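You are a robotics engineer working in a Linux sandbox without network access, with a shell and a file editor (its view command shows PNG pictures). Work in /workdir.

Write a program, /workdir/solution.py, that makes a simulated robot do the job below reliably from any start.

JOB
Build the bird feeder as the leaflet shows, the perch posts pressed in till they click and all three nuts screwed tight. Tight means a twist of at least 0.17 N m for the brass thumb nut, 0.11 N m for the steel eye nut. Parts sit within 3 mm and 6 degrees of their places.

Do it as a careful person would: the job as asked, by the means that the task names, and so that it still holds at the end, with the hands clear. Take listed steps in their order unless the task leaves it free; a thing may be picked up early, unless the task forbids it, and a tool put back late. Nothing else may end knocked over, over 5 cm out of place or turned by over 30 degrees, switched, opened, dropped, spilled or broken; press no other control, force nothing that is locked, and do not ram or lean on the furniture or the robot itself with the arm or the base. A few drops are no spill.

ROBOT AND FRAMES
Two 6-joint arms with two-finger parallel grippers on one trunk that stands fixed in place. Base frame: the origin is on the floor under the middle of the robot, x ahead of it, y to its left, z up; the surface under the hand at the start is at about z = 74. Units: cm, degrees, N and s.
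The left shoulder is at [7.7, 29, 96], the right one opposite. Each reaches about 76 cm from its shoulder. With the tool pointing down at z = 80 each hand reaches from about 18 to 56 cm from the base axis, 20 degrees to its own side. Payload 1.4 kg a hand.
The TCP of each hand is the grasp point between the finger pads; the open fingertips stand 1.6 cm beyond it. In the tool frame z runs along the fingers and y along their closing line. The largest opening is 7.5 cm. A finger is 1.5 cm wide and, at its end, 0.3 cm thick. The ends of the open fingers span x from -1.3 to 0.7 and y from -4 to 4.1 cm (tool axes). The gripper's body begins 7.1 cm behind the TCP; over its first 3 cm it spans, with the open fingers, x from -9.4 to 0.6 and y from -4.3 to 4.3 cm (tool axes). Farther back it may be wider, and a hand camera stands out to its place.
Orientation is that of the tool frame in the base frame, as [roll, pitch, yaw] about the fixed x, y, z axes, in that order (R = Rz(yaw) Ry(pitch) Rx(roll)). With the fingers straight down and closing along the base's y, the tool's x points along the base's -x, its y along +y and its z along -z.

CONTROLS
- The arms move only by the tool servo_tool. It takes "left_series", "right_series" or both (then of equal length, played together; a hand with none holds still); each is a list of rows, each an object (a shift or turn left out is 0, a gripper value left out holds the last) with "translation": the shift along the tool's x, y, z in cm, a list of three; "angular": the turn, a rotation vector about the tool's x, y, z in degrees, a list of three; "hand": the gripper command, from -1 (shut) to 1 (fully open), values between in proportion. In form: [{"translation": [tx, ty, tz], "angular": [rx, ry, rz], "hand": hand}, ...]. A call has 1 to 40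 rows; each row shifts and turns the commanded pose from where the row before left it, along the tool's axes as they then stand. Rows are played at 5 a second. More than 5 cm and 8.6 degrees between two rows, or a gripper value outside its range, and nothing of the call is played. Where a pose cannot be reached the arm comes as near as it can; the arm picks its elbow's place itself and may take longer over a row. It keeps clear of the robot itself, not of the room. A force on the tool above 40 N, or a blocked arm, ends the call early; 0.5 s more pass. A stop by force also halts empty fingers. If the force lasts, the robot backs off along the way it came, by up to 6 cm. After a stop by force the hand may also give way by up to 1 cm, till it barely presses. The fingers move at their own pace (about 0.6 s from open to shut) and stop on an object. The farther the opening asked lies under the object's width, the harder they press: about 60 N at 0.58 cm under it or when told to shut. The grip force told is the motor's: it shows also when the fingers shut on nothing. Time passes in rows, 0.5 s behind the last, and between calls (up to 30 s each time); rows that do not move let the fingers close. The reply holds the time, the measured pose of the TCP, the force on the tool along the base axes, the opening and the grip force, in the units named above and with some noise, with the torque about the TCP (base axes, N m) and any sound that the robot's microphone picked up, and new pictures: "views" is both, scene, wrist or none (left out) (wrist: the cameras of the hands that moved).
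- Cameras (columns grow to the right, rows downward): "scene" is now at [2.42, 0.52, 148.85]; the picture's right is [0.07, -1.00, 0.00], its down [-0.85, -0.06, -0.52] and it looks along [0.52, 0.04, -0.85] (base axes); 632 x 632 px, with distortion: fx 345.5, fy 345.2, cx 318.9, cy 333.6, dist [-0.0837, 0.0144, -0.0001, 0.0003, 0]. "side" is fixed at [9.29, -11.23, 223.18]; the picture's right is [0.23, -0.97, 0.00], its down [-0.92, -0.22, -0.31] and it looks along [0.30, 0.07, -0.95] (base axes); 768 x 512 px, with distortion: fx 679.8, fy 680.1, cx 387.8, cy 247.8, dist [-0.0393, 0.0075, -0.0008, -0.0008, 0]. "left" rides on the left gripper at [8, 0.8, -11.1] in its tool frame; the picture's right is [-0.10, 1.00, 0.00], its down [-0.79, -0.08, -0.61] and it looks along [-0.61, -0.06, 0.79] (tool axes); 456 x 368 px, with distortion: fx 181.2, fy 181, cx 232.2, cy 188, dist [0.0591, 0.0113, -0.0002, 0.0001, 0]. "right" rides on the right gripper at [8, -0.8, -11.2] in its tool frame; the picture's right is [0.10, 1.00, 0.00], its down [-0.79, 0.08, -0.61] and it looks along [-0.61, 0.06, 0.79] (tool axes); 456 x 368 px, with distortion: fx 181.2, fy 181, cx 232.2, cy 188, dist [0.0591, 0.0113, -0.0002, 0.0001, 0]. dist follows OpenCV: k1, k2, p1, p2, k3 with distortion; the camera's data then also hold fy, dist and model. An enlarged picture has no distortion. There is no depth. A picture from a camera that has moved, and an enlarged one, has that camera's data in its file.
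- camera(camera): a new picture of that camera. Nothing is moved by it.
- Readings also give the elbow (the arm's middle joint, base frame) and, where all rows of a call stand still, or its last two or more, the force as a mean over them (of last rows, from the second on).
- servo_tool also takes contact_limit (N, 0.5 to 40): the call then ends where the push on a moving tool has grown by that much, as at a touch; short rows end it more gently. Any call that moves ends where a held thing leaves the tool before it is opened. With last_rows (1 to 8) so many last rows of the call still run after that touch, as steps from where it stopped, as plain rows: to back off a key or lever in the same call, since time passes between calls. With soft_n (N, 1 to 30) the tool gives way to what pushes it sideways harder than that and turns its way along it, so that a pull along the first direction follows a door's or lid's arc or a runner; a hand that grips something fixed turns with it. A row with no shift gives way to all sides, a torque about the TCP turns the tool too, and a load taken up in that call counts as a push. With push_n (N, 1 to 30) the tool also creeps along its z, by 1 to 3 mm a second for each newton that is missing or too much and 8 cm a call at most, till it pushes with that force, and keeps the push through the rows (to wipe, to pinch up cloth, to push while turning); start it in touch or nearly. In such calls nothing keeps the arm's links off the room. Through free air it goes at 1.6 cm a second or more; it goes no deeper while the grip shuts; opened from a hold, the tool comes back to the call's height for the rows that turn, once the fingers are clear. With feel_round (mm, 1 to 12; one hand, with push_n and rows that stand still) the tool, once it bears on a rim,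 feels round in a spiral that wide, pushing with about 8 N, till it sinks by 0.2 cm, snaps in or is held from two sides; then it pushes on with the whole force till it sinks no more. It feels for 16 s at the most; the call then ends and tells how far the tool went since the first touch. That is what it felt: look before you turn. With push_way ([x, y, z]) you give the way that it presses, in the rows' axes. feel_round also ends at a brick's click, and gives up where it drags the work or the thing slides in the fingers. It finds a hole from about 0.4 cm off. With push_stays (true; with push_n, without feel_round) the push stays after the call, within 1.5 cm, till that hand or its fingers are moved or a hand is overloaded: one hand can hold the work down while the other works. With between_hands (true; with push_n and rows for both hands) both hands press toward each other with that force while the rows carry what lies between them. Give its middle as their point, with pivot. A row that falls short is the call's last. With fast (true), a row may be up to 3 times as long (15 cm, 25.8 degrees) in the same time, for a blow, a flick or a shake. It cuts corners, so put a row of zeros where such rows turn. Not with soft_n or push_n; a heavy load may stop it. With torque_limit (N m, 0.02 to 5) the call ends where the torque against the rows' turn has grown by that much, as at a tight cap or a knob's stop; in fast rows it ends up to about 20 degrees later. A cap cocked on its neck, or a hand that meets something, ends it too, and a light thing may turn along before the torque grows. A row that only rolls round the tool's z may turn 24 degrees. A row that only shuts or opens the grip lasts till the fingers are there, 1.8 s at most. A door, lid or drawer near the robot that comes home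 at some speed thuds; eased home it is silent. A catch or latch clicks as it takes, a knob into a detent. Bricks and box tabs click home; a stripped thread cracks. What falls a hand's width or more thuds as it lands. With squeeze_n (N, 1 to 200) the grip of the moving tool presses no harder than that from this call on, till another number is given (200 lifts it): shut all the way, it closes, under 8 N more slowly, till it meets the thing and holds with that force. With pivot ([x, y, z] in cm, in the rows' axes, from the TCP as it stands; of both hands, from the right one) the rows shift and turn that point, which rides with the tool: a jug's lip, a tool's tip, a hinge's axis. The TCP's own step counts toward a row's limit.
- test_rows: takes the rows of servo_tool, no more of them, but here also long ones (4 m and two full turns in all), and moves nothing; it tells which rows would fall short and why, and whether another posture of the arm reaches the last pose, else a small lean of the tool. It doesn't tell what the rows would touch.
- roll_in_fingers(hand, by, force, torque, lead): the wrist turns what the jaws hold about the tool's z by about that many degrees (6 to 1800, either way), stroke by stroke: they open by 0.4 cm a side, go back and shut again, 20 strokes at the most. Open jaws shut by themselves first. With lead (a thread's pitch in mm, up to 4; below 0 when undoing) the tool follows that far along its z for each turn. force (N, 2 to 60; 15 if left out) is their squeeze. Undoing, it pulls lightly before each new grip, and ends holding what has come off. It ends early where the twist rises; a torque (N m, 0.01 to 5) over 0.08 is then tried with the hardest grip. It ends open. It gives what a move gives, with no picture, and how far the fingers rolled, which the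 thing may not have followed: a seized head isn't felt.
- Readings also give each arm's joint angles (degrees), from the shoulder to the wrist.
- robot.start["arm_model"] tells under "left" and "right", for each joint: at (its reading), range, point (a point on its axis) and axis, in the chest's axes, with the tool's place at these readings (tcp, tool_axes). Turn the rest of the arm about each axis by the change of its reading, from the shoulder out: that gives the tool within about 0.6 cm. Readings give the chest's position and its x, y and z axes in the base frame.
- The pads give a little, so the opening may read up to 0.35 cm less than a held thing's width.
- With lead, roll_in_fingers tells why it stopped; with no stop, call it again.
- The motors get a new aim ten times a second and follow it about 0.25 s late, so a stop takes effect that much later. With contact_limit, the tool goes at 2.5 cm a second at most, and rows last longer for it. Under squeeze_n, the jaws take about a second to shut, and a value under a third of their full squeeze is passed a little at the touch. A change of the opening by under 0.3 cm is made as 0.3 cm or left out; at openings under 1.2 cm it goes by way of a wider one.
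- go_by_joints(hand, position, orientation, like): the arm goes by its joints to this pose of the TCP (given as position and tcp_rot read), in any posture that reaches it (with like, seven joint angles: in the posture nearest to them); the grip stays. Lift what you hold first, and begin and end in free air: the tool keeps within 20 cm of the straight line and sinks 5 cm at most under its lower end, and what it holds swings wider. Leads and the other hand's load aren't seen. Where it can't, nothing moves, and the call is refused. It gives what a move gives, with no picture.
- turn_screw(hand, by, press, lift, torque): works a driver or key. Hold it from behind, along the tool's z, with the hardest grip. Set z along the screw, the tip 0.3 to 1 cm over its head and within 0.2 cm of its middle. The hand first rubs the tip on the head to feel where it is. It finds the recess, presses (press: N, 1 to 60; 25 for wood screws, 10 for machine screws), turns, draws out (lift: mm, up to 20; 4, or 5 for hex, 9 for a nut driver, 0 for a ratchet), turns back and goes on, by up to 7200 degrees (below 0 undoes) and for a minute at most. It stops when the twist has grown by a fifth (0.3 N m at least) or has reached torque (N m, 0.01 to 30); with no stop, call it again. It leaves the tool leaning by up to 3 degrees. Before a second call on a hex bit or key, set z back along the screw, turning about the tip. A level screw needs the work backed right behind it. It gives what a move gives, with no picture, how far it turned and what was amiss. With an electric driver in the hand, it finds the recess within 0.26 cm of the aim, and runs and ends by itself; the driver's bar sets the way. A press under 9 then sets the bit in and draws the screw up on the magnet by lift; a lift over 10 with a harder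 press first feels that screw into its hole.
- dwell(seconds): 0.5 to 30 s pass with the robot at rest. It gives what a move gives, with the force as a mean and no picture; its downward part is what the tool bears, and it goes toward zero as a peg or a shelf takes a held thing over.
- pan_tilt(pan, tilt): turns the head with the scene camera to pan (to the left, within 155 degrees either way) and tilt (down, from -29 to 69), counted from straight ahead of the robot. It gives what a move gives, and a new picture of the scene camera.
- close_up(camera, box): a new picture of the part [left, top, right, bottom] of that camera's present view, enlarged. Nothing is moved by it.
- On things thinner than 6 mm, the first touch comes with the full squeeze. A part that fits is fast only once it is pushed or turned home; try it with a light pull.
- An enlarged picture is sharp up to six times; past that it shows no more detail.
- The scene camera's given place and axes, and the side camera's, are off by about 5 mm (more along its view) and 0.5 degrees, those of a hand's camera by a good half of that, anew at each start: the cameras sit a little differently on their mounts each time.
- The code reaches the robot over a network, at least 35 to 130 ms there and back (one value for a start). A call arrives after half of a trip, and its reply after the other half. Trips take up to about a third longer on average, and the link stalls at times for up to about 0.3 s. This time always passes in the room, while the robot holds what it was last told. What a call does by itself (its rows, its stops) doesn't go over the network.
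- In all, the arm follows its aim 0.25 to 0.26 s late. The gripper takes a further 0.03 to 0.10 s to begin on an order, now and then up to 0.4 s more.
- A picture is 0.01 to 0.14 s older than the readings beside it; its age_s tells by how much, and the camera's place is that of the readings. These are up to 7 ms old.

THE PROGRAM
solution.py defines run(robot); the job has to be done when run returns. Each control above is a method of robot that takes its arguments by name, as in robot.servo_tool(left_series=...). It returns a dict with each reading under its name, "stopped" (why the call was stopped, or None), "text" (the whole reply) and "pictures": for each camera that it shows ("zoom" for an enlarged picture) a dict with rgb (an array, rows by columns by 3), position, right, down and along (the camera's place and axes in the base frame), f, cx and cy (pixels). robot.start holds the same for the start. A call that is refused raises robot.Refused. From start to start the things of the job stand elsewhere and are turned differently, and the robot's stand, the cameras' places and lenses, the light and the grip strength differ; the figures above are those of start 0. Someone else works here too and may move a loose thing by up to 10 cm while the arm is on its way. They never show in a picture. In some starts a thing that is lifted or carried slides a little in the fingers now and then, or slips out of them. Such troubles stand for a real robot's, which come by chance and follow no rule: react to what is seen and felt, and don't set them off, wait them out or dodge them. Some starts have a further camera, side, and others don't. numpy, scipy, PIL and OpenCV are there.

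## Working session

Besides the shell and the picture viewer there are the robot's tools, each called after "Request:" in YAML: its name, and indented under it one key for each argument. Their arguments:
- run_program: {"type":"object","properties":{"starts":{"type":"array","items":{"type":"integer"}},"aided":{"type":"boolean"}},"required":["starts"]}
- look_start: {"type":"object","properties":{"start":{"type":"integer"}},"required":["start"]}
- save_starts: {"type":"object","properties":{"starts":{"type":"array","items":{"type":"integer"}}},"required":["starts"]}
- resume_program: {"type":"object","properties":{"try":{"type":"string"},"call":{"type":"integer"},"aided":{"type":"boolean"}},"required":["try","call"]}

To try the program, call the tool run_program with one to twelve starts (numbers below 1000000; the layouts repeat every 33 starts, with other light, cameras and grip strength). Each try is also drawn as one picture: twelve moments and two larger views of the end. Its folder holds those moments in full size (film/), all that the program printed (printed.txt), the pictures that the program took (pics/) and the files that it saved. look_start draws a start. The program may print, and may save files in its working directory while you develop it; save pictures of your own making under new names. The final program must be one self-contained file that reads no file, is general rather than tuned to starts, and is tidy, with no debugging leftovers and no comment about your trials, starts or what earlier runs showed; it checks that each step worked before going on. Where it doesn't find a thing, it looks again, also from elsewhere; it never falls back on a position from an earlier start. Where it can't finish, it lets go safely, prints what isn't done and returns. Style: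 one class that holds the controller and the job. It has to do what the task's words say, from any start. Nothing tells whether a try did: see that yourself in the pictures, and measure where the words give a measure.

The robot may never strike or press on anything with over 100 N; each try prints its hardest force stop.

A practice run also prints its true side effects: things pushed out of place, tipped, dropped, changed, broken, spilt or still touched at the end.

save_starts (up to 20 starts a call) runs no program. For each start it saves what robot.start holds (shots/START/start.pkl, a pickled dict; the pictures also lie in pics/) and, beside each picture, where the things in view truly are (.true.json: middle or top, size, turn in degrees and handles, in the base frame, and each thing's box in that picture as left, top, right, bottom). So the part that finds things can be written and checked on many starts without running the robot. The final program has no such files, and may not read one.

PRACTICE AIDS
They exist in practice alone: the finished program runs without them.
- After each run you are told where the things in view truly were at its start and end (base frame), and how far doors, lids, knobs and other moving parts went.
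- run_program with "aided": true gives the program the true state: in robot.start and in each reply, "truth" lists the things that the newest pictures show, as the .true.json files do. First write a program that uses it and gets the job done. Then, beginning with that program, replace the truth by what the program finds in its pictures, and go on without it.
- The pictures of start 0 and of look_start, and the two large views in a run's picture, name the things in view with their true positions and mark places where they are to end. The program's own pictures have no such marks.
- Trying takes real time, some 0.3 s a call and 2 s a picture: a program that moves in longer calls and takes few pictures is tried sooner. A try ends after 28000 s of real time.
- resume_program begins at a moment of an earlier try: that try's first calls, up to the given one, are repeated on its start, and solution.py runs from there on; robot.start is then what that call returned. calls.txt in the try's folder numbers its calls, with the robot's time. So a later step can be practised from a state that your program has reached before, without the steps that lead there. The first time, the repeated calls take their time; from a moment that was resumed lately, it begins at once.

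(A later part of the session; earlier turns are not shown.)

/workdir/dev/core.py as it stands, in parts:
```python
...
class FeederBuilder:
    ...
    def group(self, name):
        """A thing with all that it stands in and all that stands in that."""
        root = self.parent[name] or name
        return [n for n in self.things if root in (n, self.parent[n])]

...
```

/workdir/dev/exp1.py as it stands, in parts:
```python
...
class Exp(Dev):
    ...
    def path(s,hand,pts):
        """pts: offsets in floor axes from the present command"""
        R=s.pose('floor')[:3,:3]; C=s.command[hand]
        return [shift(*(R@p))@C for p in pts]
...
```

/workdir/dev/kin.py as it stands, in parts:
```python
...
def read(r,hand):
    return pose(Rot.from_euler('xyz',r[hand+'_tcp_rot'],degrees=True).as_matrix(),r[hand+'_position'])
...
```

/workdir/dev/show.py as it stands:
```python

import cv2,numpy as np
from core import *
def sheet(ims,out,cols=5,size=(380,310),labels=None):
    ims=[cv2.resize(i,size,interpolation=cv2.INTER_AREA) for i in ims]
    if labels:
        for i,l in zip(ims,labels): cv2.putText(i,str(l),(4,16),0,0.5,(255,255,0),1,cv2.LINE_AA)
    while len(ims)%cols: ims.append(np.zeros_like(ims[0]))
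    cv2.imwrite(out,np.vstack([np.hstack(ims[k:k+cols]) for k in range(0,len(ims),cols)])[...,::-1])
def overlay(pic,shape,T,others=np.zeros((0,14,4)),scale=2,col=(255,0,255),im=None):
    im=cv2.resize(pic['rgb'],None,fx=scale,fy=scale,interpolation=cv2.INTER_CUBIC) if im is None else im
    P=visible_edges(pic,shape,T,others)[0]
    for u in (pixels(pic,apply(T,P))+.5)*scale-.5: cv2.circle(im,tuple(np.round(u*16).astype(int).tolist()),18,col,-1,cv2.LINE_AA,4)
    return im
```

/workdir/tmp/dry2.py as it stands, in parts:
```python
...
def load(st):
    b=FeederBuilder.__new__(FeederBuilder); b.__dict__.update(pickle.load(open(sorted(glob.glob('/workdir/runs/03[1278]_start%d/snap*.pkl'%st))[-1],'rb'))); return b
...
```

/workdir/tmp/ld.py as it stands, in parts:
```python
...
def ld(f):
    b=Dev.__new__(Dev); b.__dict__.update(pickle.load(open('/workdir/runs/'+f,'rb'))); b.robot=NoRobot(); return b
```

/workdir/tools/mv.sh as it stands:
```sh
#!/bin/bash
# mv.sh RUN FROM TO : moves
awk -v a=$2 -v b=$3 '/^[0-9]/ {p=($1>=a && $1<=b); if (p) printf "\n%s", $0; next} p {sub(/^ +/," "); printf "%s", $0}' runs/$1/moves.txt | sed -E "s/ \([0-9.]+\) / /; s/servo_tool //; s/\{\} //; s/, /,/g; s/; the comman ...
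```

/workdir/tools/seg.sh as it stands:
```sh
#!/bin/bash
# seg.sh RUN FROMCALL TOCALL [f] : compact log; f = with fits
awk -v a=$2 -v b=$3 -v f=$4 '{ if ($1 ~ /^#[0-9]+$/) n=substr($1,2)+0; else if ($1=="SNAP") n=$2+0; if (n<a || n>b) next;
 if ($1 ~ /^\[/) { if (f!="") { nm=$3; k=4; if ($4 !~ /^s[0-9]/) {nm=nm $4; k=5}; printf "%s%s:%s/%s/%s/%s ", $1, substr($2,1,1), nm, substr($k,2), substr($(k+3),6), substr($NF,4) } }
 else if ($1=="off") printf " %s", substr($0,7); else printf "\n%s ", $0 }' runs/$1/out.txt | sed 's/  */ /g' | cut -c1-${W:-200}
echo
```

```bash
cd /workdir && cat > tmp/jumps.py <<'E'
import glob,re
for d in sorted(glob.glob('runs/04[3-7]_start*')):
    try: L=open(d+'/out.txt').read().splitlines()
    except: continue
    held=None;last={};call=0
    for i,l in enumerate(L):
        m=re.match(r'#(\d+) \d+s (.*)',l)
        if m:
            call=int(m.group(1)); t=m.group(2)
            if t.startswith('MOVE'):
                w=t.split(); cur=w[1]+(' '+w[2] if w[2].isdigit() else '')
            if t.startswith('in hand'): held=cur
            if t.startswith(('left at','put ','SETBACK a part')) : held=None
        m=re.match(r'\s+\[(\d+)\] (\w+) ([a-z]+(?: \d)?) s([\d.]+) n(\d+) part([\d.]+) moved([\d.]+) odd(\d+)',l)
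        if m:
            k,cam,n,s,cnt,part,mv,odd=m.groups()
            if n==held and float(mv)>1.0 and float(s)>0.5:
                nxt=next((x for x in L[i:i+60] if 'SETBACK' in x),'')
                print(d[5:],call,k,cam,n,'s',s,'prev',last.get((cam,n)),'n',cnt,'mv',mv,'odd',odd,nxt[:60])
            last[(cam,n)]=s
E
python3 tmp/jumps.py | head -70
```

```text
044_start32 673 463 right end 2 s 0.65 prev 0.60 n 73 mv 1.79 odd 5 #690 869s SETBACK stopped in row 17 (right hand): the force 
044_start32 680 471 right end 2 s 0.71 prev 0.70 n 75 mv 1.06 odd 6 #690 869s SETBACK stopped in row 17 (right hand): the force 
044_start33 717 480 right end 1 s 0.76 prev 0.67 n 72 mv 2.16 odd 4 
044_start33 759 516 right end 1 s 0.74 prev 0.83 n 73 mv 1.15 odd 10 #762 896s SETBACK end 1 does not go in [('install', 2961), (
044_start33 955 762 left pane 2 s 0.79 prev 0.57 n 28 mv 1.03 odd 21 
044_start34 932 755 scene pane 1 s 0.71 prev 0.81 n 99 mv 1.01 odd 11 #944 1209s SETBACK pane 1 does not sit in its place [('insta
044_start34 932 759 right pane 1 s 0.56 prev 0.82 n 74 mv 1.12 odd 9 #944 1209s SETBACK pane 1 does not sit in its place [('insta
044_start39 945 686 scene pane 1 s 0.71 prev 0.78 n 116 mv 1.04 odd 13 #954 1222s SETBACK pane 1 does not sit in its place [('insta
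044_start49 728 571 right pane 1 s 0.91 prev 0.81 n 50 mv 1.16 odd 17 
044_start58 869 641 scene pane 2 s 0.70 prev 0.88 n 114 mv 2.35 odd 4 
044_start58 869 645 right pane 2 s 0.59 prev 0.53 n 56 mv 1.67 odd 2 
044_start58 915 716 right pane 1 s 0.84 prev 0.69 n 56 mv 1.03 odd 14 
044_start61 573 408 left end 2 s 0.71 prev 0.74 n 68 mv 3.00 odd 6 
044_start61 573 411 scene end 2 s 0.79 prev 0.69 n 109 mv 2.69 odd 30 
044_start61 696 543 right pane 2 s 0.61 prev 0.83 n 54 mv 1.08 odd 21 
044_start61 753 629 scene pane 1 s 0.79 prev 0.83 n 91 mv 1.54 odd 26 
044_start63 738 576 scene pane 2 s 0.82 prev 0.83 n 84 mv 1.75 odd 30 
045_start41 494 319 left rail 1 s 0.72 prev 0.00 n 88 mv 1.61 odd 6 
045_start41 503 328 scene rail 1 s 0.81 prev 0.25 n 76 mv 7.11 odd 61 
045_start50 734 600 right pane 2 s 0.83 prev 0.00 n 50 mv 1.09 odd 19 
045_start71 980 675 scene pane 1 s 0.88 prev 0.85 n 107 mv 1.15 odd 20 #991 1327s SETBACK the right arm is too short for a pose [('
046_start87 785 576 right pane 2 s 0.63 prev 0.45 n 57 mv 1.10 odd 22 
047_start90 669 464 right end 2 s 0.70 prev 0.66 n 88 mv 3.44 odd 6 
```

```bash
cd /workdir && grep -n "drag" runs/047_start120/out.txt | cut -c1-170 | head; n=$(grep -m1 " drag floor" runs/047_start120/out.txt | awk '{print substr($1,2)}'); echo $n; W=300 tools/seg.sh 047_start120 $n $((n+30)) f | cut -c1-330; tools/mv.sh 047_start120 $((n+4)) $((n+24)) | cut -c1-150; for r in runs/04[5-7]_start*; do grep -A14 " drag floor" $r/out.txt | grep "drag" | awk -v r=${r:5} '{printf "%s ", (NR==1? r:""); if ($3=="drag") printf "\n   %s %s %s %s %s %s %s %s %s %s:", $5,$6,$7,$8,$9,$10,$11,$12,$13,$14; else printf "[%s %s]", $4,$5}'; done | cut -c1-160 | head -60
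```

```text
155:#159 201s drag floor [-15.  -5.   0.] ('pan 2', 'left', np.float64(3.919091791244052))
164:#173 216s dragged [46.51  8.74 74.05] -82.2968437924796 [4.3, -0.7, 0.6]
308:#334 415s drag rack [-5.  0.  0.] ('pane 1', 'right', np.float64(0.24680819341312205))
316:#347 426s dragged [ 48.65 -22.59  74.01] 90.90112649264142 [4.2, 0.8, 0.7]
318:#349 428s dragged [ 46.14 -22.34  74.  ] 90.81380366102104 [1.7, 0.0, -0.1]
159

#159 201s drag floor [-15. -5. 0.] ('pan 2', 'left', np.float64(3.919091791244052)) [85]l:ALL/0.73/0.77/13 [86]l:floor/0.88/0.22/3 [87]l:pan2/0.70/0.20/7 [88]l:pan2/0.72/0.26/16 [89]l:pan2/0.71/0.17/6 
#170 212s before closing [-0.02 0.05 -0.02 -0. 0. 0. ] [-1.8, 0.6, -0.7] 
#171 214s closed 0.21 0.15 [90]s:floor/0.67/3.33/19 
#173 216s dragged [46.51 8.74 74.05] -82.2968437924796 [4.3, -0.7, 0.6] [91]s:floor/0.75/0.08/3 
SNAP 177 ('centre_floor', ()) t=219 wall 490 cpu 43 {'servo_tool': 254, 'pan_tilt': 3, 'close_up': 147, 'go_by_joints': 10} 
#177 219s MOVE post 1 right table cost 3.5 w1.6 tilt 0 slant 0 to [30. -2.02 74.8 ] grasp at [0. 1.05 1.65] [92]r:ALL/0.73/0.32/0 [93]r:post1/0.73/0.12/1 [94]r:post1/0.72/0.08/1 [95]r:post1/0.68/0.13/5 
#187 242s before closing [-0.02 -0.08 -0.01 -0. -0. 0. ] [-0.6, -1.0, 2.4] 
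#188 243s closed 1.46 1.59 [96]r:post1/0.65/0.06/1 


164 207.0 rows[2] l p[54.08,7.62,79.99] F[-4.0,1.3,0.4] M[-0.01,-0.03,0.0] w2.45 f0.1 lag l 0.03 0.25
166 208.0 rows[1] l p[54.25,7.5,79.92] F[-2.2,1.5,-0.6] M[-0.05,0.04,-0.01] w2.45 f0.0 lag l 0.04 0.18
167 209.7 rows[6] l p[54.12,7.7,78.09] F[1.6,-1.4,-0.3] M[0.01,-0.03,-0.01] w2.45 f0.1 lag l 0.19 0.33
169 210.8 rows[1] l p[54.42,7.42,78.31] F[-3.1,1.1,1.1] M[-0.03,-0.02,-0.04] w2.45 f0.0 lag l 0.11 0.30
170 211.6 rows[1] l p[54.28,7.67,78.1] F[-1.8,0.6,-0.7] M[-0.02,-0.03,-0.04] w2.45 f0.1 lag l 0.11 0.26
171 213.9 {'squeeze_n': 30} rows[1] l p[54.49,7.62,78.26] F[-3.6,1.2,-0.6] M[-0.01,-0.05,0.02] w0.21 f31.9 lag l 0.17 0.20
172 215.6 rows[6] l p[51.15,6.2,78.21] F[4.3,-0.7,0.6] M[-0.03,0.03,0.08] w0.21 f31.8 lag l 0.67 1.41
174 216.8 rows[1] l p[52.3,5.73,78.94] F[-0.6,0.1,5.9] M[-0.14,0.14,0.1] w0.24 f33.3 lag l 1.44 3.16
175 217.7 rows[1] l p[51.9,6.0,78.76] F[-0.7,0.6,1.6] M[0.04,0.03,0.04] w1.25 f0.8 lag l 0.95 2.12
176 219.3 rows[5] l p[51.46,6.18,82.03] F[-3.3,2.4,0.2] M[0.0,-0.02,0.0] w1.25 f0.1 lag l 0.27 0.68
178 233.0 rows[35] l p[-5.67,49.99,89.02] F[0.8,0.4,0.1] M[0.0,0.01,-0.01] w1.25 f0.1 lag l 0.16 0.14
179 237.4 rows[17] r p[35.16,-34.15,81.64] F[0.5,0.5,0.3] M[0.03,0.0,0.01] w3.91 f0.0 lag r 0.08 0.26
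180 238.1 go_by_joints {'hand': 'right','position': [35.1640071772757,-34.19876932037135,81.58203629252827],'like': [-11.4,26.7,0.0,111.2,45.8,92.0,31
183 239.4 rows[2] r p[35.38,-34.16,77.51] F[0.5,0.2,0.8] M[0.0,0.01,-0.01] w3.91 f0.0 lag r 0.15 0.23

045_start35 
   [-4. -5. 0.] ('pan 2', 'left', np.float64(3.763231170728557))   : [[41.94 12.87] [[39.09 9.74]045_start37 
   [-9. -3. 0.] ('pan 1', 'right', np.float64(4.200284645286244))   : [[46.05 5.] [[42.02 3.59] [[38.75 2.3]045_start42 
   [-10. -5. 0.] ('pan 2', 'left', np.float64(4.440056534190022))   : [[46.14 8.98] [[42.43 7.19] [[38.5 5.59]045_start43 
   [-3. 1. 0.] ('pan 1', 'left', np.float64(4.1189393533344045))   : [[40.98 1.71] [[39.9 2.13]045_start44 
   [-5. -1. 0.] ('floor', 'left', np.float64(3.9931663252436143))    : [the fingers] 
   [-9. -1. 0.] ('floor', 'left', np.float64(3.9507282112636144))    : [[40.32 -1.55] [[36.33 -1.98] [[35.04 -2.18]045_start50 
   [-12. -1. 0.] ('pan 1', 'right', np.float64(3.9374088545722215))   : [[43.97 -0.41] [[39.97 -0.81] [[35.78 -1.24]045_start71 
   [-8. -3. 0.] ('pan 1', 'right', np.float64(4.3502432339044885))   : [[45.19 4.3] [[41.29 2.85] [[39.53 2.29]045_start72 
   [0. 4. 0.] ('floor', 'left', np.float64(2.2202053613751147))    : [[53.64 6.58] [[53.52 7.48] 
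   [-13. -5. 0.] ('pan 2', 'left', np.float64(4.306390220927838))   : [[51.56 6.54] [[47.38 5.19] [[43.93 3.72]045_start78 
   [-13. 0. 0.] ('floor', 'left', np.float64(7.3420251638193))    : [[63.39 10.77] [[59.44 10.61] [[55.33 10.68] 
   [-10. -1. 0.] ('pan 1', 'left', np.float64(1.9862811182459312))   : [[51.19 10.23] [[47.26 9.87] [[44.03 9.62]046_start111 
   [-13. 0. 0.] None      : [there is]046_start46 
   [-8. 1. 0.] ('pan 2', 'right', np.float64(3.834556082628976))   : [[44.72 0.25] [[40.32 0.74] [[39.39 0.86]046_start47 
   [-9. -1. 0.] ('pan 2', 'right', np.float64(3.877421993658593))   : [[46.24 1.8] [[41.89 1.24] [[40.2 1.08]046_start48 
   [0. 4. 0.] ('floor', 'left', np.float64(2.2363301973944507))    : [[50.14 7.8] [[50.01 8.89] 
   [-11. -5. 0.] ('pan 1', 'right', np.float64(4.276762765183503))   : [[47.91 7.81] [[43.81 5.85] [[40.35 4.39]046_start52 
   [-10. -1. 0.] ('pan 1', 'right', np.float64(3.852936895085435))   : [[46.44 3.7] [[42.11 3.16] [[39.41 2.88]046_start64 
   [-6. 1. 0.] ('pan 1', 'left', np.float64(4.004946306810457))   : [[42.89 2.34] [[38.94 2.93]046_start77 
   [-4. 1. 0.] ('pan 2', 'left', np.float64(1.721074883207779))   : [[41.73 -0.81] [[39.37 -0.18]046_start86 
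   [-10. 1. 0.] ('pan 1', 'right', np.float64(4.055531799793971))   : [[46.52 -2.81] [[42.15 -2.38] [[38.75 -2.12]046_start87 
   [-7. -3. 0.] ('pan 2', 'left', np.float64(4.044545925822979))   : [the left] 
   [-11. -3. 0.] ('pan 1', 'right', np.float64(1.795148309470618))   : [[44.29 7.61] [[40.01 6.5] [[35.7 5.16]046_start88 
   [-9. -1. 0.] ('pan 1', 'right', np.float64(2.351197391349025))   : [[45.63 0.19] [[41.63 -0.24] [[39.13 -0.52]047_start104 
   [-8. -3. 0.] ('pan 1', 'right', np.float64(4.350734606717496))   : [[45.37 4.21] [[41.33 2.7] [[39.99 2.09]047_start110 
   [-4. 1. 0.] ('pan 2', 'right', np.float64(3.996295531620119))   : [[41.31 -0.43] [[39.83 -0.18]047_start120 
   [-15. -5. 0.] ('pan 2', 'left', np.float64(3.919091791244052))   : [[46.51 8.74]047_start144 
   [-13. 0. 0.] ('floor', 'left', np.float64(6.1132286434481))    : [[63.32 10.45] [[59.36 10.4] [[55.39 10.41] 
   [-10. -7. 0.] ('pan 2', 'left', np.float64(2.995018313658145))   : [[51.92 8.74] [[48.38 6.51] [[44.69 4.44]047_start66 
   [-3. 0. 0.] ('pan 1', 'left', np.float64(3.791973722287484))   : [[52.32 11.2] [[51.01 11.25] 
   [-13. -7. 0.] ('pan 1', 'left', np.float64(4.433115005015495))   : [[48.92 9.7] [[44.91 7.83] [[41.12 6.14]047_start68 
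   [-3. -5. 0.] ('pan 2', 'left', np.float64(3.9249517389094395))   : [[41.63 13.52] [[39.98 11.04]
```

```bash
cd /workdir && cat tmp/ld.py; ls runs/047_start120/pics | sed -n '150,200p' | tr '\n' ' '; ls runs/047_start120/*.pkl | tr '\n' ' '; sed -n 1,200p dev/rig.py | cut -c1-220
```

```text
import sys,pickle,time; sys.path.insert(0,'/workdir/dev')
from rig import *
class NoRobot:
    n=0;t=0
def ld(f):
    b=Dev.__new__(Dev); b.__dict__.update(pickle.load(open('/workdir/runs/'+f,'rb'))); b.robot=NoRobot(); return b
1022_zoom.png 1024_zoom.json 1024_zoom.png 1025_zoom.json 1025_zoom.png 1028_zoom.json 1028_zoom.png 1029_zoom.json 1029_zoom.png 102_zoom.json 102_zoom.png 1033_zoom.json 1033_zoom.png 1034_zoom.json 1034_zoom.png 1039_zoom.json 1039_zoom.png 103_zoom.json 103_zoom.png 1040_zoom.json 1040_zoom.png 1044_zoom.json 1044_zoom.png 1045_zoom.json 1045_zoom.png 1049_zoom.json 1049_zoom.png 1050_zoom.json 1050_zoom.png 1060_zoom.json 1060_zoom.png 1061_zoom.json 1061_zoom.png 1062_zoom.json 1062_zoom.png 1063_zoom.json 1063_zoom.png 1064_zoom.json 1064_zoom.png 1065_zoom.json 1065_zoom.png 1066_zoom.json 1066_zoom.png 1067_zoom.json 1067_zoom.png 1068_zoom.json 1068_zoom.png 106_zoom.json 106_zoom.png 1071_zoom.json 1071_zoom.png runs/047_start120/f0016.pkl runs/047_start120/f0021.pkl runs/047_start120/f0022.pkl runs/047_start120/f0024.pkl runs/047_start120/f0027.pkl runs/047_start120/f0037.pkl runs/047_start120/f0042.pkl runs/047_start120/f0043.pkl runs/047_start120/f0045.pkl runs/047_start120/f0048.pkl runs/047_start120/f0058.pkl runs/047_start120/f0063.pkl runs/047_start120/f0064.pkl runs/047_start120/f0066.pkl runs/047_start120/f0069.pkl runs/047_start120/f0080.pkl runs/047_start120/f0083.pkl runs/047_start120/f0096.pkl runs/047_start120/f0099.pkl runs/047_start120/f0106.pkl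 runs/047_start120/f0111.pkl runs/047_start120/f0112.pkl runs/047_start120/f0114.pkl runs/047_start120/f0117.pkl runs/047_start120/f0132.pkl runs/047_start120/f0137.pkl runs/047_start120/f0138.pkl runs/047_start120/f0140.pkl runs/047_start120/f0143.pkl runs/047_start120/f0146.pkl runs/047_start120/f0149.pkl runs/047_start120/f0152.pkl runs/047_start120/f0167.pkl runs/047_start120/f0170.pkl runs/047_start120/f0184.pkl runs/047_start120/f0187.pkl runs/047_start120/f0194.pkl runs/047_start120/f0199.pkl runs/047_start120/f0200.pkl runs/047_start120/f0202.pkl runs/047_start120/f0205.pkl runs/047_start120/f0219.pkl runs/047_start120/f0222.pkl runs/047_start120/f0229.pkl runs/047_start120/f0232.pkl runs/047_start120/f0239.pkl runs/047_start120/f0244.pkl runs/047_start120/f0245.pkl runs/047_start120/f0247.pkl runs/047_start120/f0250.pkl runs/047_start120/f0265.pkl runs/047_start120/f0294.pkl runs/047_start120/f0299.pkl runs/047_start120/f0302.pkl runs/047_start120/f0306.pkl runs/047_start120/f0310.pkl runs/047_start120/f0315.pkl runs/047_start120/f0319.pkl runs/047_start120/f0323.pkl runs/047_start120/f0344.pkl runs/047_start120/f0349.pkl runs/047_start120/f0352.pkl runs/047_start120/f0356.pkl runs/047_start120/f0360.pkl runs/047_start120/f0365.pkl runs/047_start120/f0369.pkl runs/047_start120/f0373.pkl runs/047_start120/f0395.pkl runs/047_start120/f0400.pkl runs/047_start120/f0401.pkl runs/047_start120/f0403.pkl runs/047_start120/f0406.pkl runs/047_start120/f0409.pkl runs/047_start120/f0419.pkl runs/047_start120/f0466.pkl runs/047_start120/f0473.pkl runs/047_start120/f0478.pkl runs/047_start120/f0479.pkl runs/047_start120/f0481.pkl runs/047_start120/f0484.pkl runs/047_start120/f0494.pkl runs/047_start120/f0499.pkl runs/047_start120/f0501.pkl runs/047_start120/f0504.pkl runs/047_start120/f0508.pkl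 runs/047_start120/f0512.pkl runs/047_start120/f0515.pkl runs/047_start120/f0518.pkl runs/047_start120/f0521.pkl runs/047_start120/f0524.pkl runs/047_start120/f0536.pkl runs/047_start120/f0541.pkl runs/047_start120/f0543.pkl runs/047_start120/f0546.pkl runs/047_start120/f0550.pkl runs/047_start120/f0554.pkl runs/047_start120/f0558.pkl runs/047_start120/f0561.pkl runs/047_start120/f0564.pkl runs/047_start120/f0567.pkl runs/047_start120/f0571.pkl runs/047_start120/f0575.pkl runs/047_start120/f0579.pkl runs/047_start120/f0583.pkl runs/047_start120/f0612.pkl runs/047_start120/f0614.pkl runs/047_start120/f0617.pkl runs/047_start120/f0621.pkl runs/047_start120/f0625.pkl runs/047_start120/f0628.pkl runs/047_start120/f0631.pkl runs/047_start120/f0634.pkl runs/047_start120/f0638.pkl runs/047_start120/f0642.pkl runs/047_start120/f0646.pkl runs/047_start120/f0650.pkl runs/047_start120/f0703.pkl runs/047_start120/f0708.pkl runs/047_start120/f0710.pkl runs/047_start120/f0713.pkl runs/047_start120/f0717.pkl runs/047_start120/f0721.pkl runs/047_start120/f0724.pkl runs/047_start120/f0727.pkl runs/047_start120/f0730.pkl runs/047_start120/f0734.pkl runs/047_start120/f0738.pkl runs/047_start120/f0742.pkl runs/047_start120/f0746.pkl runs/047_start120/f0773.pkl runs/047_start120/f0780.pkl runs/047_start120/f0785.pkl runs/047_start120/f0787.pkl runs/047_start120/f0790.pkl runs/047_start120/f0794.pkl runs/047_start120/f0798.pkl runs/047_start120/f0801.pkl runs/047_start120/f0804.pkl runs/047_start120/f0807.pkl runs/047_start120/f0811.pkl runs/047_start120/f0815.pkl runs/047_start120/f0819.pkl runs/047_start120/f0823.pkl runs/047_start120/f0852.pkl runs/047_start120/f0854.pkl runs/047_start120/f0857.pkl runs/047_start120/f0861.pkl runs/047_start120/f0865.pkl runs/047_start120/f0868.pkl runs/047_start120/f0871.pkl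 runs/047_start120/f0874.pkl runs/047_start120/f0878.pkl runs/047_start120/f0882.pkl runs/047_start120/f0886.pkl runs/047_start120/f0890.pkl runs/047_start120/f0916.pkl runs/047_start120/f0922.pkl runs/047_start120/f0927.pkl runs/047_start120/f0929.pkl runs/047_start120/f0932.pkl runs/047_start120/f0936.pkl runs/047_start120/f0940.pkl runs/047_start120/f0943.pkl runs/047_start120/f0946.pkl runs/047_start120/f0949.pkl runs/047_start120/f0953.pkl runs/047_start120/f0957.pkl runs/047_start120/f0961.pkl runs/047_start120/f0965.pkl runs/047_start120/f0994.pkl runs/047_start120/f0996.pkl runs/047_start120/f0999.pkl runs/047_start120/f1003.pkl runs/047_start120/f1007.pkl runs/047_start120/f1010.pkl runs/047_start120/f1013.pkl runs/047_start120/f1016.pkl runs/047_start120/f1020.pkl runs/047_start120/f1024.pkl runs/047_start120/f1028.pkl runs/047_start120/f1032.pkl runs/047_start120/snap0045.pkl runs/047_start120/snap0077.pkl runs/047_start120/snap0105.pkl runs/047_start120/snap0136.pkl runs/047_start120/snap0177.pkl runs/047_start120/snap0229.pkl runs/047_start120/snap0247.pkl runs/047_start120/snap0297.pkl runs/047_start120/snap0312.pkl runs/047_start120/snap0401.pkl runs/047_start120/snap0417.pkl runs/047_start120/snap0490.pkl runs/047_start120/snap0507.pkl runs/047_start120/snap0520.pkl runs/047_start120/snap0569.pkl runs/047_start120/snap0608.pkl runs/047_start120/snap0645.pkl runs/047_start120/snap0658.pkl runs/047_start120/snap0670.pkl runs/047_start120/snap0719.pkl runs/047_start120/snap0766.pkl runs/047_start120/snap0836.pkl runs/047_start120/snap0902.pkl runs/047_start120/snap0925.pkl runs/047_start120/snap0997.pkl runs/047_start120/snap1084.pkl runs/047_start120/snap1151.pkl runs/047_start120/snap1236.pkl runs/047_start120/snap1302.pkl """dev wrapper: logging, pictures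, snapshots for resume"""
from core import *
import core,sys,pickle,time,os,traceback,glob
from show import overlay
np.set_printoptions(suppress=True,linewidth=200,precision=2)
class Proxy:
    def __init__(s,robot,n=0): s.r=robot; s.n=n; s.start=robot.start; s.Refused=robot.Refused; s.t=robot.start['t']; s.log=open('moves.txt','w',buffering=1); s.w={}; s.w0=time.time()
    def __getattr__(s,k):
        def f(**a):
            w=time.time(); out=getattr(s.r,k)(**a); w=time.time()-w; s.w[k]=s.w.get(k,0)+w; s.n+=1; s.t=out.get('t',s.t)
            if k not in('close_up','test_rows'):
                hs=[h for h in SIDE if h+'_series' in a or a.get('hand')==h]
                s.log.write('%d %.1f (%.1f) %s %s rows%s %s\n'%(s.n,s.t,w,k,{x:v for x,v in a.items() if 'series' not in x},[len(a.get(h+'_series',[])) for h in hs],' '.join('%s p%s F%s M%s w%s f%s'%(h[0],out[h+'_positio
            return out
        return f
def said(r): return [l for l in r['text'].split('\n') if l and not l.startswith(('left_','right_','chest','head','t:')) and 'joints allow' not in l and 'stops so far' not in l]
class Dev(FeederBuilder):
    k=0; keep=True; most=16; tries=7
    def note(s,*w):
        if w[0]=='fit':
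            _,n,p,f=w; s.k+=1
            print('   [%d] %s %s s%.2f n%d part%.2f moved%.2f odd%.0f'%(s.k,p['camera'],n,f['score'],f['count'],f['part'],f['moved'],f.get('odd',0)))
            if s.keep:
                im=p.get('im'); p['im']=overlay(p,s.shape(n),f['pose'],s.screens(p,n),1.5,(255,0,255) if f['score']>0.38 else (255,0,0),im); p.setdefault('k',s.k)
                cv2.imwrite('f%04d.jpg'%p['k'],p['im'][...,::-1])
                if n in s.things and (s.parent[n] in SIDE or s.keep=='all'): pickle.dump(dict(pic={k:p[k] for k in('rgb','f','cx','cy','camera')},view=s.pose(s.eye(p['camera'])),poses={m:s.pose(m) for m in s.things+list(
        elif w[0]=='around':
            _,p,sh,f,ap=w; s.k+=1; print('   [%d] %s ALL s%.2f n%d part0.00 moved%.2f odd%.0f'%(s.k,p['camera'],f['score'],f['count'],ap[0],f.get('odd',0)))
            if s.keep: p['im']=overlay(p,sh,f['pose'],NOTHING,1.5,(0,255,255)); p.setdefault('k',s.k); cv2.imwrite('f%04d.jpg'%p['k'],p['im'][...,::-1])
        elif w[0]=='route':
            if w[1]: print('#%d %.0fs carry'%(s.robot.n,s.robot.t),w[1],'RRT' if not w[2] else 'zmax %.0f'%s.tools_at(s.carrier(w[1]),np.array(w[2]))[:,2,3].max())
        elif w[0]=='snap': s.snap(w[1:])
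        elif w[0]=='move': print('#%d %.0fs'%(s.robot.n,s.robot.t),say(w[1]))
        elif w[0]=='setback': print('#%d %.0fs SETBACK'%(s.robot.n,s.robot.t),w[1],[(f.name,f.lineno) for f in traceback.extract_tb(w[1].__traceback__)[1:]] if isinstance(w[1],Trouble) else traceback.format_exc()); s.bad
        elif w[0]=='offsets':
            if str(w[1])!=getattr(s,'lastoff',''): print('      off',w[1])
            s.lastoff=str(w[1])
        elif w[0]=='hunted':
            M=w[1]; im=M['rgb'].copy(); view=inv(s.pose(s.eye(M['camera'])))
            for n in s.things: overlay(M,s.shape(n),view@s.pose(n),s.screens(M,n),1,im=im)
            cv2.imwrite('hunt%d.jpg'%s.robot.n,im[...,::-1]); print('hunted; missing',[n for n in THINGS if n not in s.things])
        elif w[0]=='survey':
            M=w[1]; im=M['rgb'].copy(); view=inv(s.pose('scene'))
            for n in s.things: overlay(M,s.shape(n),view@s.pose(n),s.screens(M,n),1,im=im)
            cv2.imwrite('survey%d.jpg'%s.robot.n,cv2.resize(im[im.shape[0]//4:im.shape[0]*4//5],None,fx=.6,fy=.6,interpolation=cv2.INTER_AREA)[...,::-1]); print('missing',[n for n in THINGS if n not in s.things])
        else: print('#%d %.0fs'%(s.robot.n,s.robot.t),*[said({'text':x}) if isinstance(x,str) and '\n' in x else x for x in w])
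    def play(s,ways,*a,**k):
        r=super().play(ways,*a,**k)
        if hasattr(s.robot,'log'): s.robot.log.write(''.join('      lag %s %.2f %.2f\n'%(h[0],*apart(s.command[h],s.reading[h])) for h in ways))
        return r
    def snap(s,tag=''):
        d={k:v for k,v in s.__dict__.items() if k!='robot'}
        d['lens']={c:{k:v for k,v in p.items() if k in('rgb','f','cx','cy','dist')} for c,p in s.lens.items()}; d['reply']={k:v for k,v in s.reply.items() if k!='pictures'}
        pickle.dump(d,open('snap%04d.pkl'%s.robot.n,'wb')); print('SNAP',s.robot.n,tag,'t=%.0f wall %.0f cpu %.0f'%(s.robot.t,time.time()-s.robot.w0,time.process_time()),{k:int(v) for k,v in s.robot.w.items()})
def boot(robot,snap=None):
    sys.stdout=open('out.txt','w',buffering=1)
    if snap is None: return Dev(Proxy(robot))
    b=Dev.__new__(Dev); b.__dict__.update(pickle.load(open(snap,'rb'))); b.robot=Proxy(robot,int(snap[-8:-4])); b.__dict__.setdefault('adrift',set()); b.__dict__.setdefault('mirages',[]); b.__dict__.setdefault('gap',dict
def say(m): return None if m is None else 'MOVE %s %s RELAY cost %.1f w%.1f slant %.0f grasp %s'%(m['name'],m['hand'],m['cost'],m['width'],apart(m['grasp'],m['reach'])[1],m['grasp'][:3,2:].T.ravel()) if m.get('relayed') 
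```

```bash
cd /workdir && cat src/20_fit.py
```

```text
# ---------------------------------------------------------------- fitting shapes to pictures
# Poses here are those of a thing in the camera's frame; pictures are free of distortion.

NOTHING = np.zeros((0, 14, 4))
CONTRAST = dict(glass=0.06, drab=0.08)    # the step in tone that makes half an edge, for materials with faint ones


def camera_pose(picture):
    u, _, v = np.linalg.svd(np.c_[picture['right'], picture['down'], picture['along']])
    return frame(u @ v, picture['position'])


def pixels(picture, P):
    ray = P[..., :2] / np.maximum(P[..., 2:], 0.5)
    if 'dist' in picture:
        r2 = np.minimum((ray ** 2).sum(-1, keepdims=True), 4)
        ray = ray * (1 + picture['dist'][0] * r2 + picture['dist'][1] * r2 ** 2)
    return ray * picture['f'] + [picture['cx'], picture['cy']]


def hidden(P, solids):
    """Which points have a solid between them and the origin."""
    if not len(solids) or not len(P):
        return np.zeros(len(P), bool)
    S = solids.astype(np.float32)
    rate = (P.astype(np.float32) @ S[..., :3].reshape(-1, 3).T).reshape(len(P), *S.shape[:2])
    rate[np.abs(rate) < 1e-6] = 1e-6
    t = -S[..., 3] / rate
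    enter, leave = np.where(rate < 0, t, -np.inf).max(2), np.where(rate > 0, t, np.inf).min(2)
    return ((enter < leave) & (enter < 1) & (leave > 0)).any(1)


def visible_edges(picture, shape, T, others):
    """Edge points in sight, their normals in the picture, which are on the outline, and their rows."""
    E = shape['edges']
    sight = unit(E[:, :3] - inv(T)[:3, 3])
    across = unit(np.cross(E[:, 3:6], sight))
    P = E[:, :3] + across * E[:, 12:]
    facing = -np.einsum('nfk,nk->nf', E[:, 6:12].reshape(-1, 2, 3), sight)
    round_body = E[:, 12] != 0
    C = apply(T, P)
    uv = pixels(picture, C)
    size, outline = np.array(picture['rgb'].shape[1::-1]), round_body | (facing.min(1) < 0)
    i = np.flatnonzero((round_body | (facing.max(1) > 0.08)) & (C[:, 2] > 2) & (uv > 3).all(1) & (uv < size - 4).all(1)
                       & (np.abs((E[:, 3:6] * sight).sum(1)) < 0.97) & (outline | ('silhouette' not in picture)))
    i = i[~hidden(C[i], np.concatenate([moved_solids(T, shape['solids'], -shape['shrink']), others]))]
    outward = across[i] * np.sign(E[i, 12:] + ((E[i, 6:9] + E[i, 9:12]) * across[i]).sum(1, keepdims=True))
    along = unit(pixels(picture, apply(T, P[i] + 0.01 * E[i, 3:6])) - uv[i])
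    normals = along[:, ::-1] * [-1, 1]
    normals *= np.where((normals * (pixels(picture, apply(T, P[i] + 0.01 * outward)) - uv[i])).sum(1) < 0, -1, 1)[:, None]
    return P[i], normals, outline[i], i


def pixel_rates(picture, T, P):
    """How the points' pixels move with the six-vector of the pose."""
    C = apply(T, P)
    A = np.zeros((len(P), 2, 3))
    A[:, 0, 0] = A[:, 1, 1] = picture['f'] / C[:, 2]
    A[:, :, 2] = -picture['f'] * C[:, :2] / C[:, 2:] ** 2
    A = A @ T[:3, :3]
    return np.concatenate([A, np.cross(P[:, None], A)], 2)


def tones(picture):
    """Log brightness, red against blue, and green against both."""
    if 'tones' not in picture:
        g = np.log(cv2.GaussianBlur(picture['rgb'].astype(np.float32), (0, 0), 0.7) + 25)
        picture['tones'] = np.dstack([g.mean(2), 1.5 * (g[..., 0] - g[..., 2]), 2 * g[..., 1] - g[..., 0] - g[..., 2]])
    return picture['tones']


def glass_in(picture, table_tone):
    """A picture that shows nothing but the silhouette of glass, which tints whatever is behind it green."""
    _, red, green = (cv2.GaussianBlur(tones(picture), (0, 0), 1.8) - table_tone).transpose(2, 0, 1)
    tint = np.clip(9 * (green - 0.22 * np.maximum(red, 0) - 0.005), 0, 0.4).astype(np.float32)
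    return dict({key: picture[key] for key in ('rgb', 'f', 'cx', 'cy')}, tones=np.dstack([tint, 0 * tint, 0 * tint]), silhouette=True)


def edge_maps(picture, level):
    """Edge strength (0 to 1) for eight directions, in a picture made `level` times smaller."""
    if level not in picture:
        small = cv2.resize(tones(picture), None, fx=1 / level, fy=1 / level, interpolation=cv2.INTER_AREA)
        gx, gy = cv2.Sobel(small, cv2.CV_32F, 1, 0) / 4, cv2.Sobel(small, cv2.CV_32F, 0, 1) / 4
        a, b = (gx * gx - gy * gy).sum(2), 2 * (gx * gy).sum(2)
        power = [np.maximum(a * float(np.cos(t)) + b * float(np.sin(t)), 0) for t in np.arange(8) * np.pi / 4]
        picture[level] = np.array([cv2.GaussianBlur(e / (e + 0.02), (0, 0), 0.8) for e in power])
    return picture[level]


def rough_poses(picture, shape, T, cov, others, rng):
    """The few best poses within the covariance, by an annealed random search."""
    P, normals = visible_edges(picture, shape, T, others)[:2]
    if len(P) < 8:
        return [T]
    some = rng.permutation(len(P))[:160]
    P, normals = P[some], normals[some]
    J = pixel_rates(picture, T, P)
    H = np.einsum('nai,naj->ij', J, J) / len(P)
    doubt = np.sqrt(np.trace(H @ cov))
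    if doubt < 2:
        return [T]
    uv = pixels(picture, apply(T, P))
    way = np.round(np.arctan2(normals[:, 1], normals[:, 0]) * 8 / np.pi).astype(int) % 8
    prior, best, scatter = np.linalg.inv(cov), np.zeros((1, 6)), 1.5 * cov
    for level in [n for n in (8, 4, 2) if n < max(doubt / 3, 2.1)]:
        maps = edge_maps(picture, level)
        for narrow in (1.0, 0.6):
            tried = np.repeat(best, 900 // len(best), 0)
            tried = np.vstack([best, tried + rng.multivariate_normal(np.zeros(6), scatter, len(tried), check_valid='ignore')])
            at = ((uv.ravel() + tried @ J.reshape(-1, 6).T).reshape(len(tried), -1, 2) + 0.5) / level
            at = np.clip(at, 0, np.array(maps.shape[:0:-1]) - 1).astype(np.int32)
            score = maps[way, at[..., 1], at[..., 0]].mean(1) - 0.004 * ((tried @ prior) * tried).sum(1)
            best = tried[np.argsort(-score)[:30]]
            scatter = np.linalg.inv(prior + H / (level * narrow) ** 2)
    distinct = []
    for d in best:
        if all((d - e) @ H @ (d - e) > 16 for e in distinct):
            distinct.append(d)
    return [T @ step(d) for d in distinct[:3]] + [T]


def sample(image, uv):
    uv = uv.astype(np.float32)
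    return cv2.remap(image, uv[..., 0], uv[..., 1], cv2.INTER_LINEAR, borderMode=cv2.BORDER_REPLICATE)


def edge_peaks(picture, uv, normals, reach, contrast=0.11):
    """Offsets and strengths (0 to 1) of the edges that cross each normal."""
    across = normals[:, None] * np.arange(-reach - 2, reach + 3)[:, None]
    along = normals[:, ::-1] * [-1, 1]
    strip = sum(sample(tones(picture), (uv + along * k)[:, None] + across) for k in (-1.5, 0, 1.5)) / 3
    g = np.linalg.norm(strip[:, 2:] - strip[:, :-2], axis=2)
    a, b, c = g[:, :-2], g[:, 1:-1], g[:, 2:]
    peak = (b >= a) & (b > c)
    offsets = np.arange(-reach, reach + 1) + np.where(peak, 0.5 * (a - c) / np.minimum(a - 2 * b + c, -1e-6), 0)
    return offsets, np.where(peak, b * b / (b * b + contrast ** 2), 0)


def refine_pose(picture, shape, T, expected, cov, others, widths):
    """Draws the edges onto the picture's.  Gives the pose, how well it fits, and what the picture
    alone says about it (information matrix and vector)."""
    prior = np.linalg.inv(cov)
    for width in widths:
        P, normals, outline, _ = visible_edges(picture, shape, T, others)
        if len(P) < 8:
            return dict(pose=T, score=0.0, count=len(P))
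        C = apply(T, P)
        J = np.einsum('na,nai->ni', normals, pixel_rates(picture, T, P))
        fuzz = max(1.0, 0.02 * picture['f'] / np.median(C[:, 2]))
        width = max(width, fuzz)
        offsets, strength = edge_peaks(picture, pixels(picture, C), normals, int(3 * width + 1), CONTRAST.get(shape['colour'], 0.11))
        d, off = np.zeros(6), delta(expected, T)
        for _ in range(6):
            w = strength * np.exp(-0.5 * ((offsets - (J @ d)[:, None]) / width) ** 2)
            total = w.sum(1)
            aim = (w * offsets).sum(1) / (total + 1e-9)
            weight = min(1, 40 / len(P)) / (0.6 * width) ** 2 * total / (total + 0.25)
            H, b = (J.T * weight) @ J, J.T @ (weight * aim)
            d = np.linalg.solve(H + prior, b - prior @ off)
        T = T @ step(d)
    off = delta(expected, T)
    return dict(pose=T, score=w.max(1).mean(), count=len(P), info=H, pull=b - H @ d, odd=off @ prior @ off,
                inside=(pixels(picture, C) - (2 + 4 * fuzz) * normals)[outline | ~outline.any()])


def fit_pose(picture, shape, T, cov, others, rng):
    widths = (5, 2.5) if 'silhouette' in picture else (4, 2, 1)
    fits = [refine_pose(picture, shape, start, T, cov, others, widths) for start in rough_poses(picture, shape, T, cov, others, rng)]
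    return max(fits, key=lambda f: f['score'] - 0.002 * f.get('odd', 0))
```

```bash
cd /workdir && cat >> tmp/ld.py <<'E'
import json
from PIL import Image
def pic(run,n):
    j=json.load(open('/workdir/runs/%s/pics/%03d_zoom.json'%(run,n)))
    p={k:(np.array(v) if isinstance(v,list) else v) for k,v in j.items()}
    p['rgb']=np.array(Image.open('/workdir/runs/%s/pics/%03d_zoom.png'%(run,n)).convert('RGB'))
    p['camera']='scene' if p['position'][2]>140 else None
    return p
E
cat > tmp/t1.py <<'E'
exec(open('tmp/ld.py').read())
import os
run='047_start120'
for sn in (177,836):
  b=ld(run+'/snap%04d.pkl'%sn)
  ns=[n for n in range(sn-40,sn+40) if os.path.exists('runs/%s/pics/%03d_zoom.json'%(run,n))]
  print([(n,pic(run,n)['camera'],int(pic(run,n)['f'])) for n in ns if pic(run,n)['camera']])
E
python3 tmp/t1.py; W=300 tools/seg.sh 047_start120 766 800 f | cut -c1-900
```

```text
[(137, 'scene', 1451), (139, 'scene', 1451), (143, 'scene', 1976), (150, 'scene', 1451), (155, 'scene', 1451), (157, 'scene', 1451), (197, 'scene', 1431), (201, 'scene', 1451)]
[(796, 'scene', 1451), (799, 'scene', 1451), (802, 'scene', 1451), (805, 'scene', 1451), (810, 'scene', 1451), (814, 'scene', 1451), (828, 'scene', 1624), (830, 'scene', 1451), (832, 'scene', 1451), (836, 'scene', 1956), (844, 'scene', 1451), (851, 'scene', 1451), (854, 'scene', 1451), (857, 'scene', 1451), (860, 'scene', 1451), (864, 'scene', 1451), (869, 'scene', 1451), (875, 'scene', 1451)]

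#766 933s left at [True] True 
SNAP 766 ('install', ('end',)) t=933 wall 1658 cpu 142 {'servo_tool': 996, 'pan_tilt': 3, 'close_up': 427, 'go_by_joints': 36} 
#766 933s MOVE end 1 right fit cost 3.4 w1.8 tilt 35 slant 0 to [47.55 1.48 75.06] grasp at [ 0. 2.8 10.11] [531]r:ALL/0.55/0.21/1 [532]r:floor/0.93/0.13/1 [533]r:end1/0.79/0.04/1 [534]r:end1/0.76/0.13/2 [535]r:end1/0.75/0.06/2 
#775 947s before closing [ 0.11 -0.05 0.09 -0. 0. -0. ] [0.6, 0.7, 0.6] 
#776 948s closed 1.75 1.79 
#778 950s rack 0.6610924152524015 358 0.052802097102831055 [536]r:end1/0.74/0.02/1 
#779 950s in hand [-0.09 -0.01 -0.08 -0.17 -0.69 0.45] [537]s:floor/0.78/0.01/0 
#780 950s carry end 1 zmax 104 [538]s:floor/0.78/0.01/0 [539]r:ALL/0.62/0.18/2 [540]r:floor/0.62/0.30/8 [541]r:rod1/0.00/0.00/0 [542]r:end1/0.68/0.01/0 [543]s:floor/0.47/0.07/6 [544]s:rod1/0.00/0.00/0 [545]s:end1/0.63/0.29/17 [546]r:floor/0.66/0.09/1 [547]r:rod1/0.00/0.00/0 [548]r:end1/0.71/0.02/1 o
#792 968s probed 0.46 [-0.9, 0.3, 5.7] [-0.07, 0.11, -0.01] [549]s:floor/0.78/0.03/0 [550]r:floor/0.69/0.19/4 [551]r:rod1/0.00/0.00/0 [552]r:end1/0.71/0.02/2 off [ 0.06 0.04 16.31 0.04 0.04 16.3 ] off [ 0.13 0.05 15.4 0.11 0.05 15.36] off [ 0.13 0.08 15. 0.11 0.08 14.96]
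#800 977s probed 0.95 [-1.5, -3.2, -1.9] [0.01, -0.01, -0.04] [553]s:floor/0.78/0.00/0 [554]r:floor/0.71/0.13/2 [555]r:rod1/0.00/0.00/0 [556]r:end1/0.71/0.02/1 off [ 0.09 0.08 14.9 0.09 0.08 14.87]
```

```bash
cd /workdir && cat > tmp/t1.py <<'E'
exec(open('tmp/ld.py').read())
import os,glob
run='047_start120'
b=ld(run+'/snap0902.pkl')
ns=sorted(int(os.path.basename(f).split('_')[0]) for f in glob.glob('runs/%s/pics/*_zoom.json'%run))
js={n:json.load(open('runs/%s/pics/%03d_zoom.json'%(run,n))) for n in ns}
print([(n,int(j['f'])) for n,j in js.items() if j['position'][2]>140 and 120<n<165 or j['position'][2]>140 and 700<n<960])
E
python3 tmp/t1.py; sed -n '120,130p' runs/047_start120/calls.txt | cut -c1-120; grep -n "SETBACK\|missing" runs/047_start120/out.txt | cut -c1-100
```

```text
[(137, 1451), (139, 1451), (143, 1976), (150, 1451), (155, 1451), (157, 1451), (709, 1010), (710, 1063), (711, 1020), (712, 1211), (713, 1284), (714, 1226), (715, 335), (716, 1451), (717, 1678), (719, 1010), (720, 1063), (721, 1020), (722, 1211), (723, 1284), (724, 1226), (725, 335), (726, 1451), (727, 1678), (750, 1451), (752, 1451), (756, 1983), (762, 1451), (766, 1451), (781, 1451), (783, 1451), (787, 1923), (793, 1451), (796, 1451), (799, 1451), (802, 1451), (805, 1451), (810, 1451), (814, 1451), (828, 1624), (830, 1451), (832, 1451), (836, 1956), (844, 1451), (851, 1451), (854, 1451), (857, 1451), (860, 1451), (864, 1451), (869, 1451), (875, 1451), (880, 1451), (885, 1451), (896, 1010), (897, 1063), (898, 1020), (899, 1211), (900, 1284), (901, 1226), (902, 335), (903, 1451), (904, 1678), (905, 1451), (908, 1451), (912, 1955), (918, 1451), (922, 1451), (925, 1451), (928, 1451), (932, 1451), (937, 1451), (942, 1451), (947, 1451), (952, 1451)]
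120 161.4 s servo_tool
121 161.4 s close_up
122 161.7 s close_up
123 161.9 s close_up
124 163.3 s servo_tool
125 163.3 s close_up
126 163.8 s close_up
127 164.8 s servo_tool
128 165.5 s servo_tool
129 170.5 s servo_tool
130 171.5 s servo_tool
25:missing []
470:#520 655s SETBACK a part slipped out of the fingers [('install', 3072), ('carry_out', 2429), ('d
495:missing []
681:#658 811s SETBACK cup 2 sits badly in the fingers [('install', 3072), ('carry_out', 2429), ('del
706:missing []
707:#670 820s SETBACK cup 2 sits badly in the fingers [('install', 3055), ('deliver', 2435)]
731:missing []
945:#836 1003s SETBACK end 1 jams [('install', 3072), ('carry_out', 2429), ('deliver', 2436), ('fit_
974:missing []
1055:#902 1071s SETBACK end 1 jams [('install', 3055), ('deliver', 2436), ('fit_in', 2587), ('lower'
1089:missing []
1091:#925 1102s SETBACK a part slipped out of the fingers [('recover', 3098), ('set_aside', 2842), (
1116:missing []
1206:#997 1170s SETBACK end 1 jams [('install', 3072), ('carry_out', 2429), ('deliver', 2436), ('fit
1235:missing []
1332:#1084 1258s SETBACK end 1 jams [('install', 3072), ('carry_out', 2429), ('deliver', 2436), ('fi
1362:missing []
1443:#1151 1326s SETBACK end 1 jams [('install', 3055), ('deliver', 2436), ('fit_in', 2587), ('lower
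1473:missing []
1568:#1236 1411s SETBACK end 1 jams [('install', 3072), ('carry_out', 2429), ('deliver', 2436), ('fi
1597:missing []
1678:#1302 1478s SETBACK end 1 jams [('install', 3055), ('deliver', 2436), ('fit_in', 2587), ('lower
1713:    elif w[0]=='setback': print('#%d %.0fs SETBACK'%(s.robot.n,s.robot.t),w[1],[(f.name,f.linen
```

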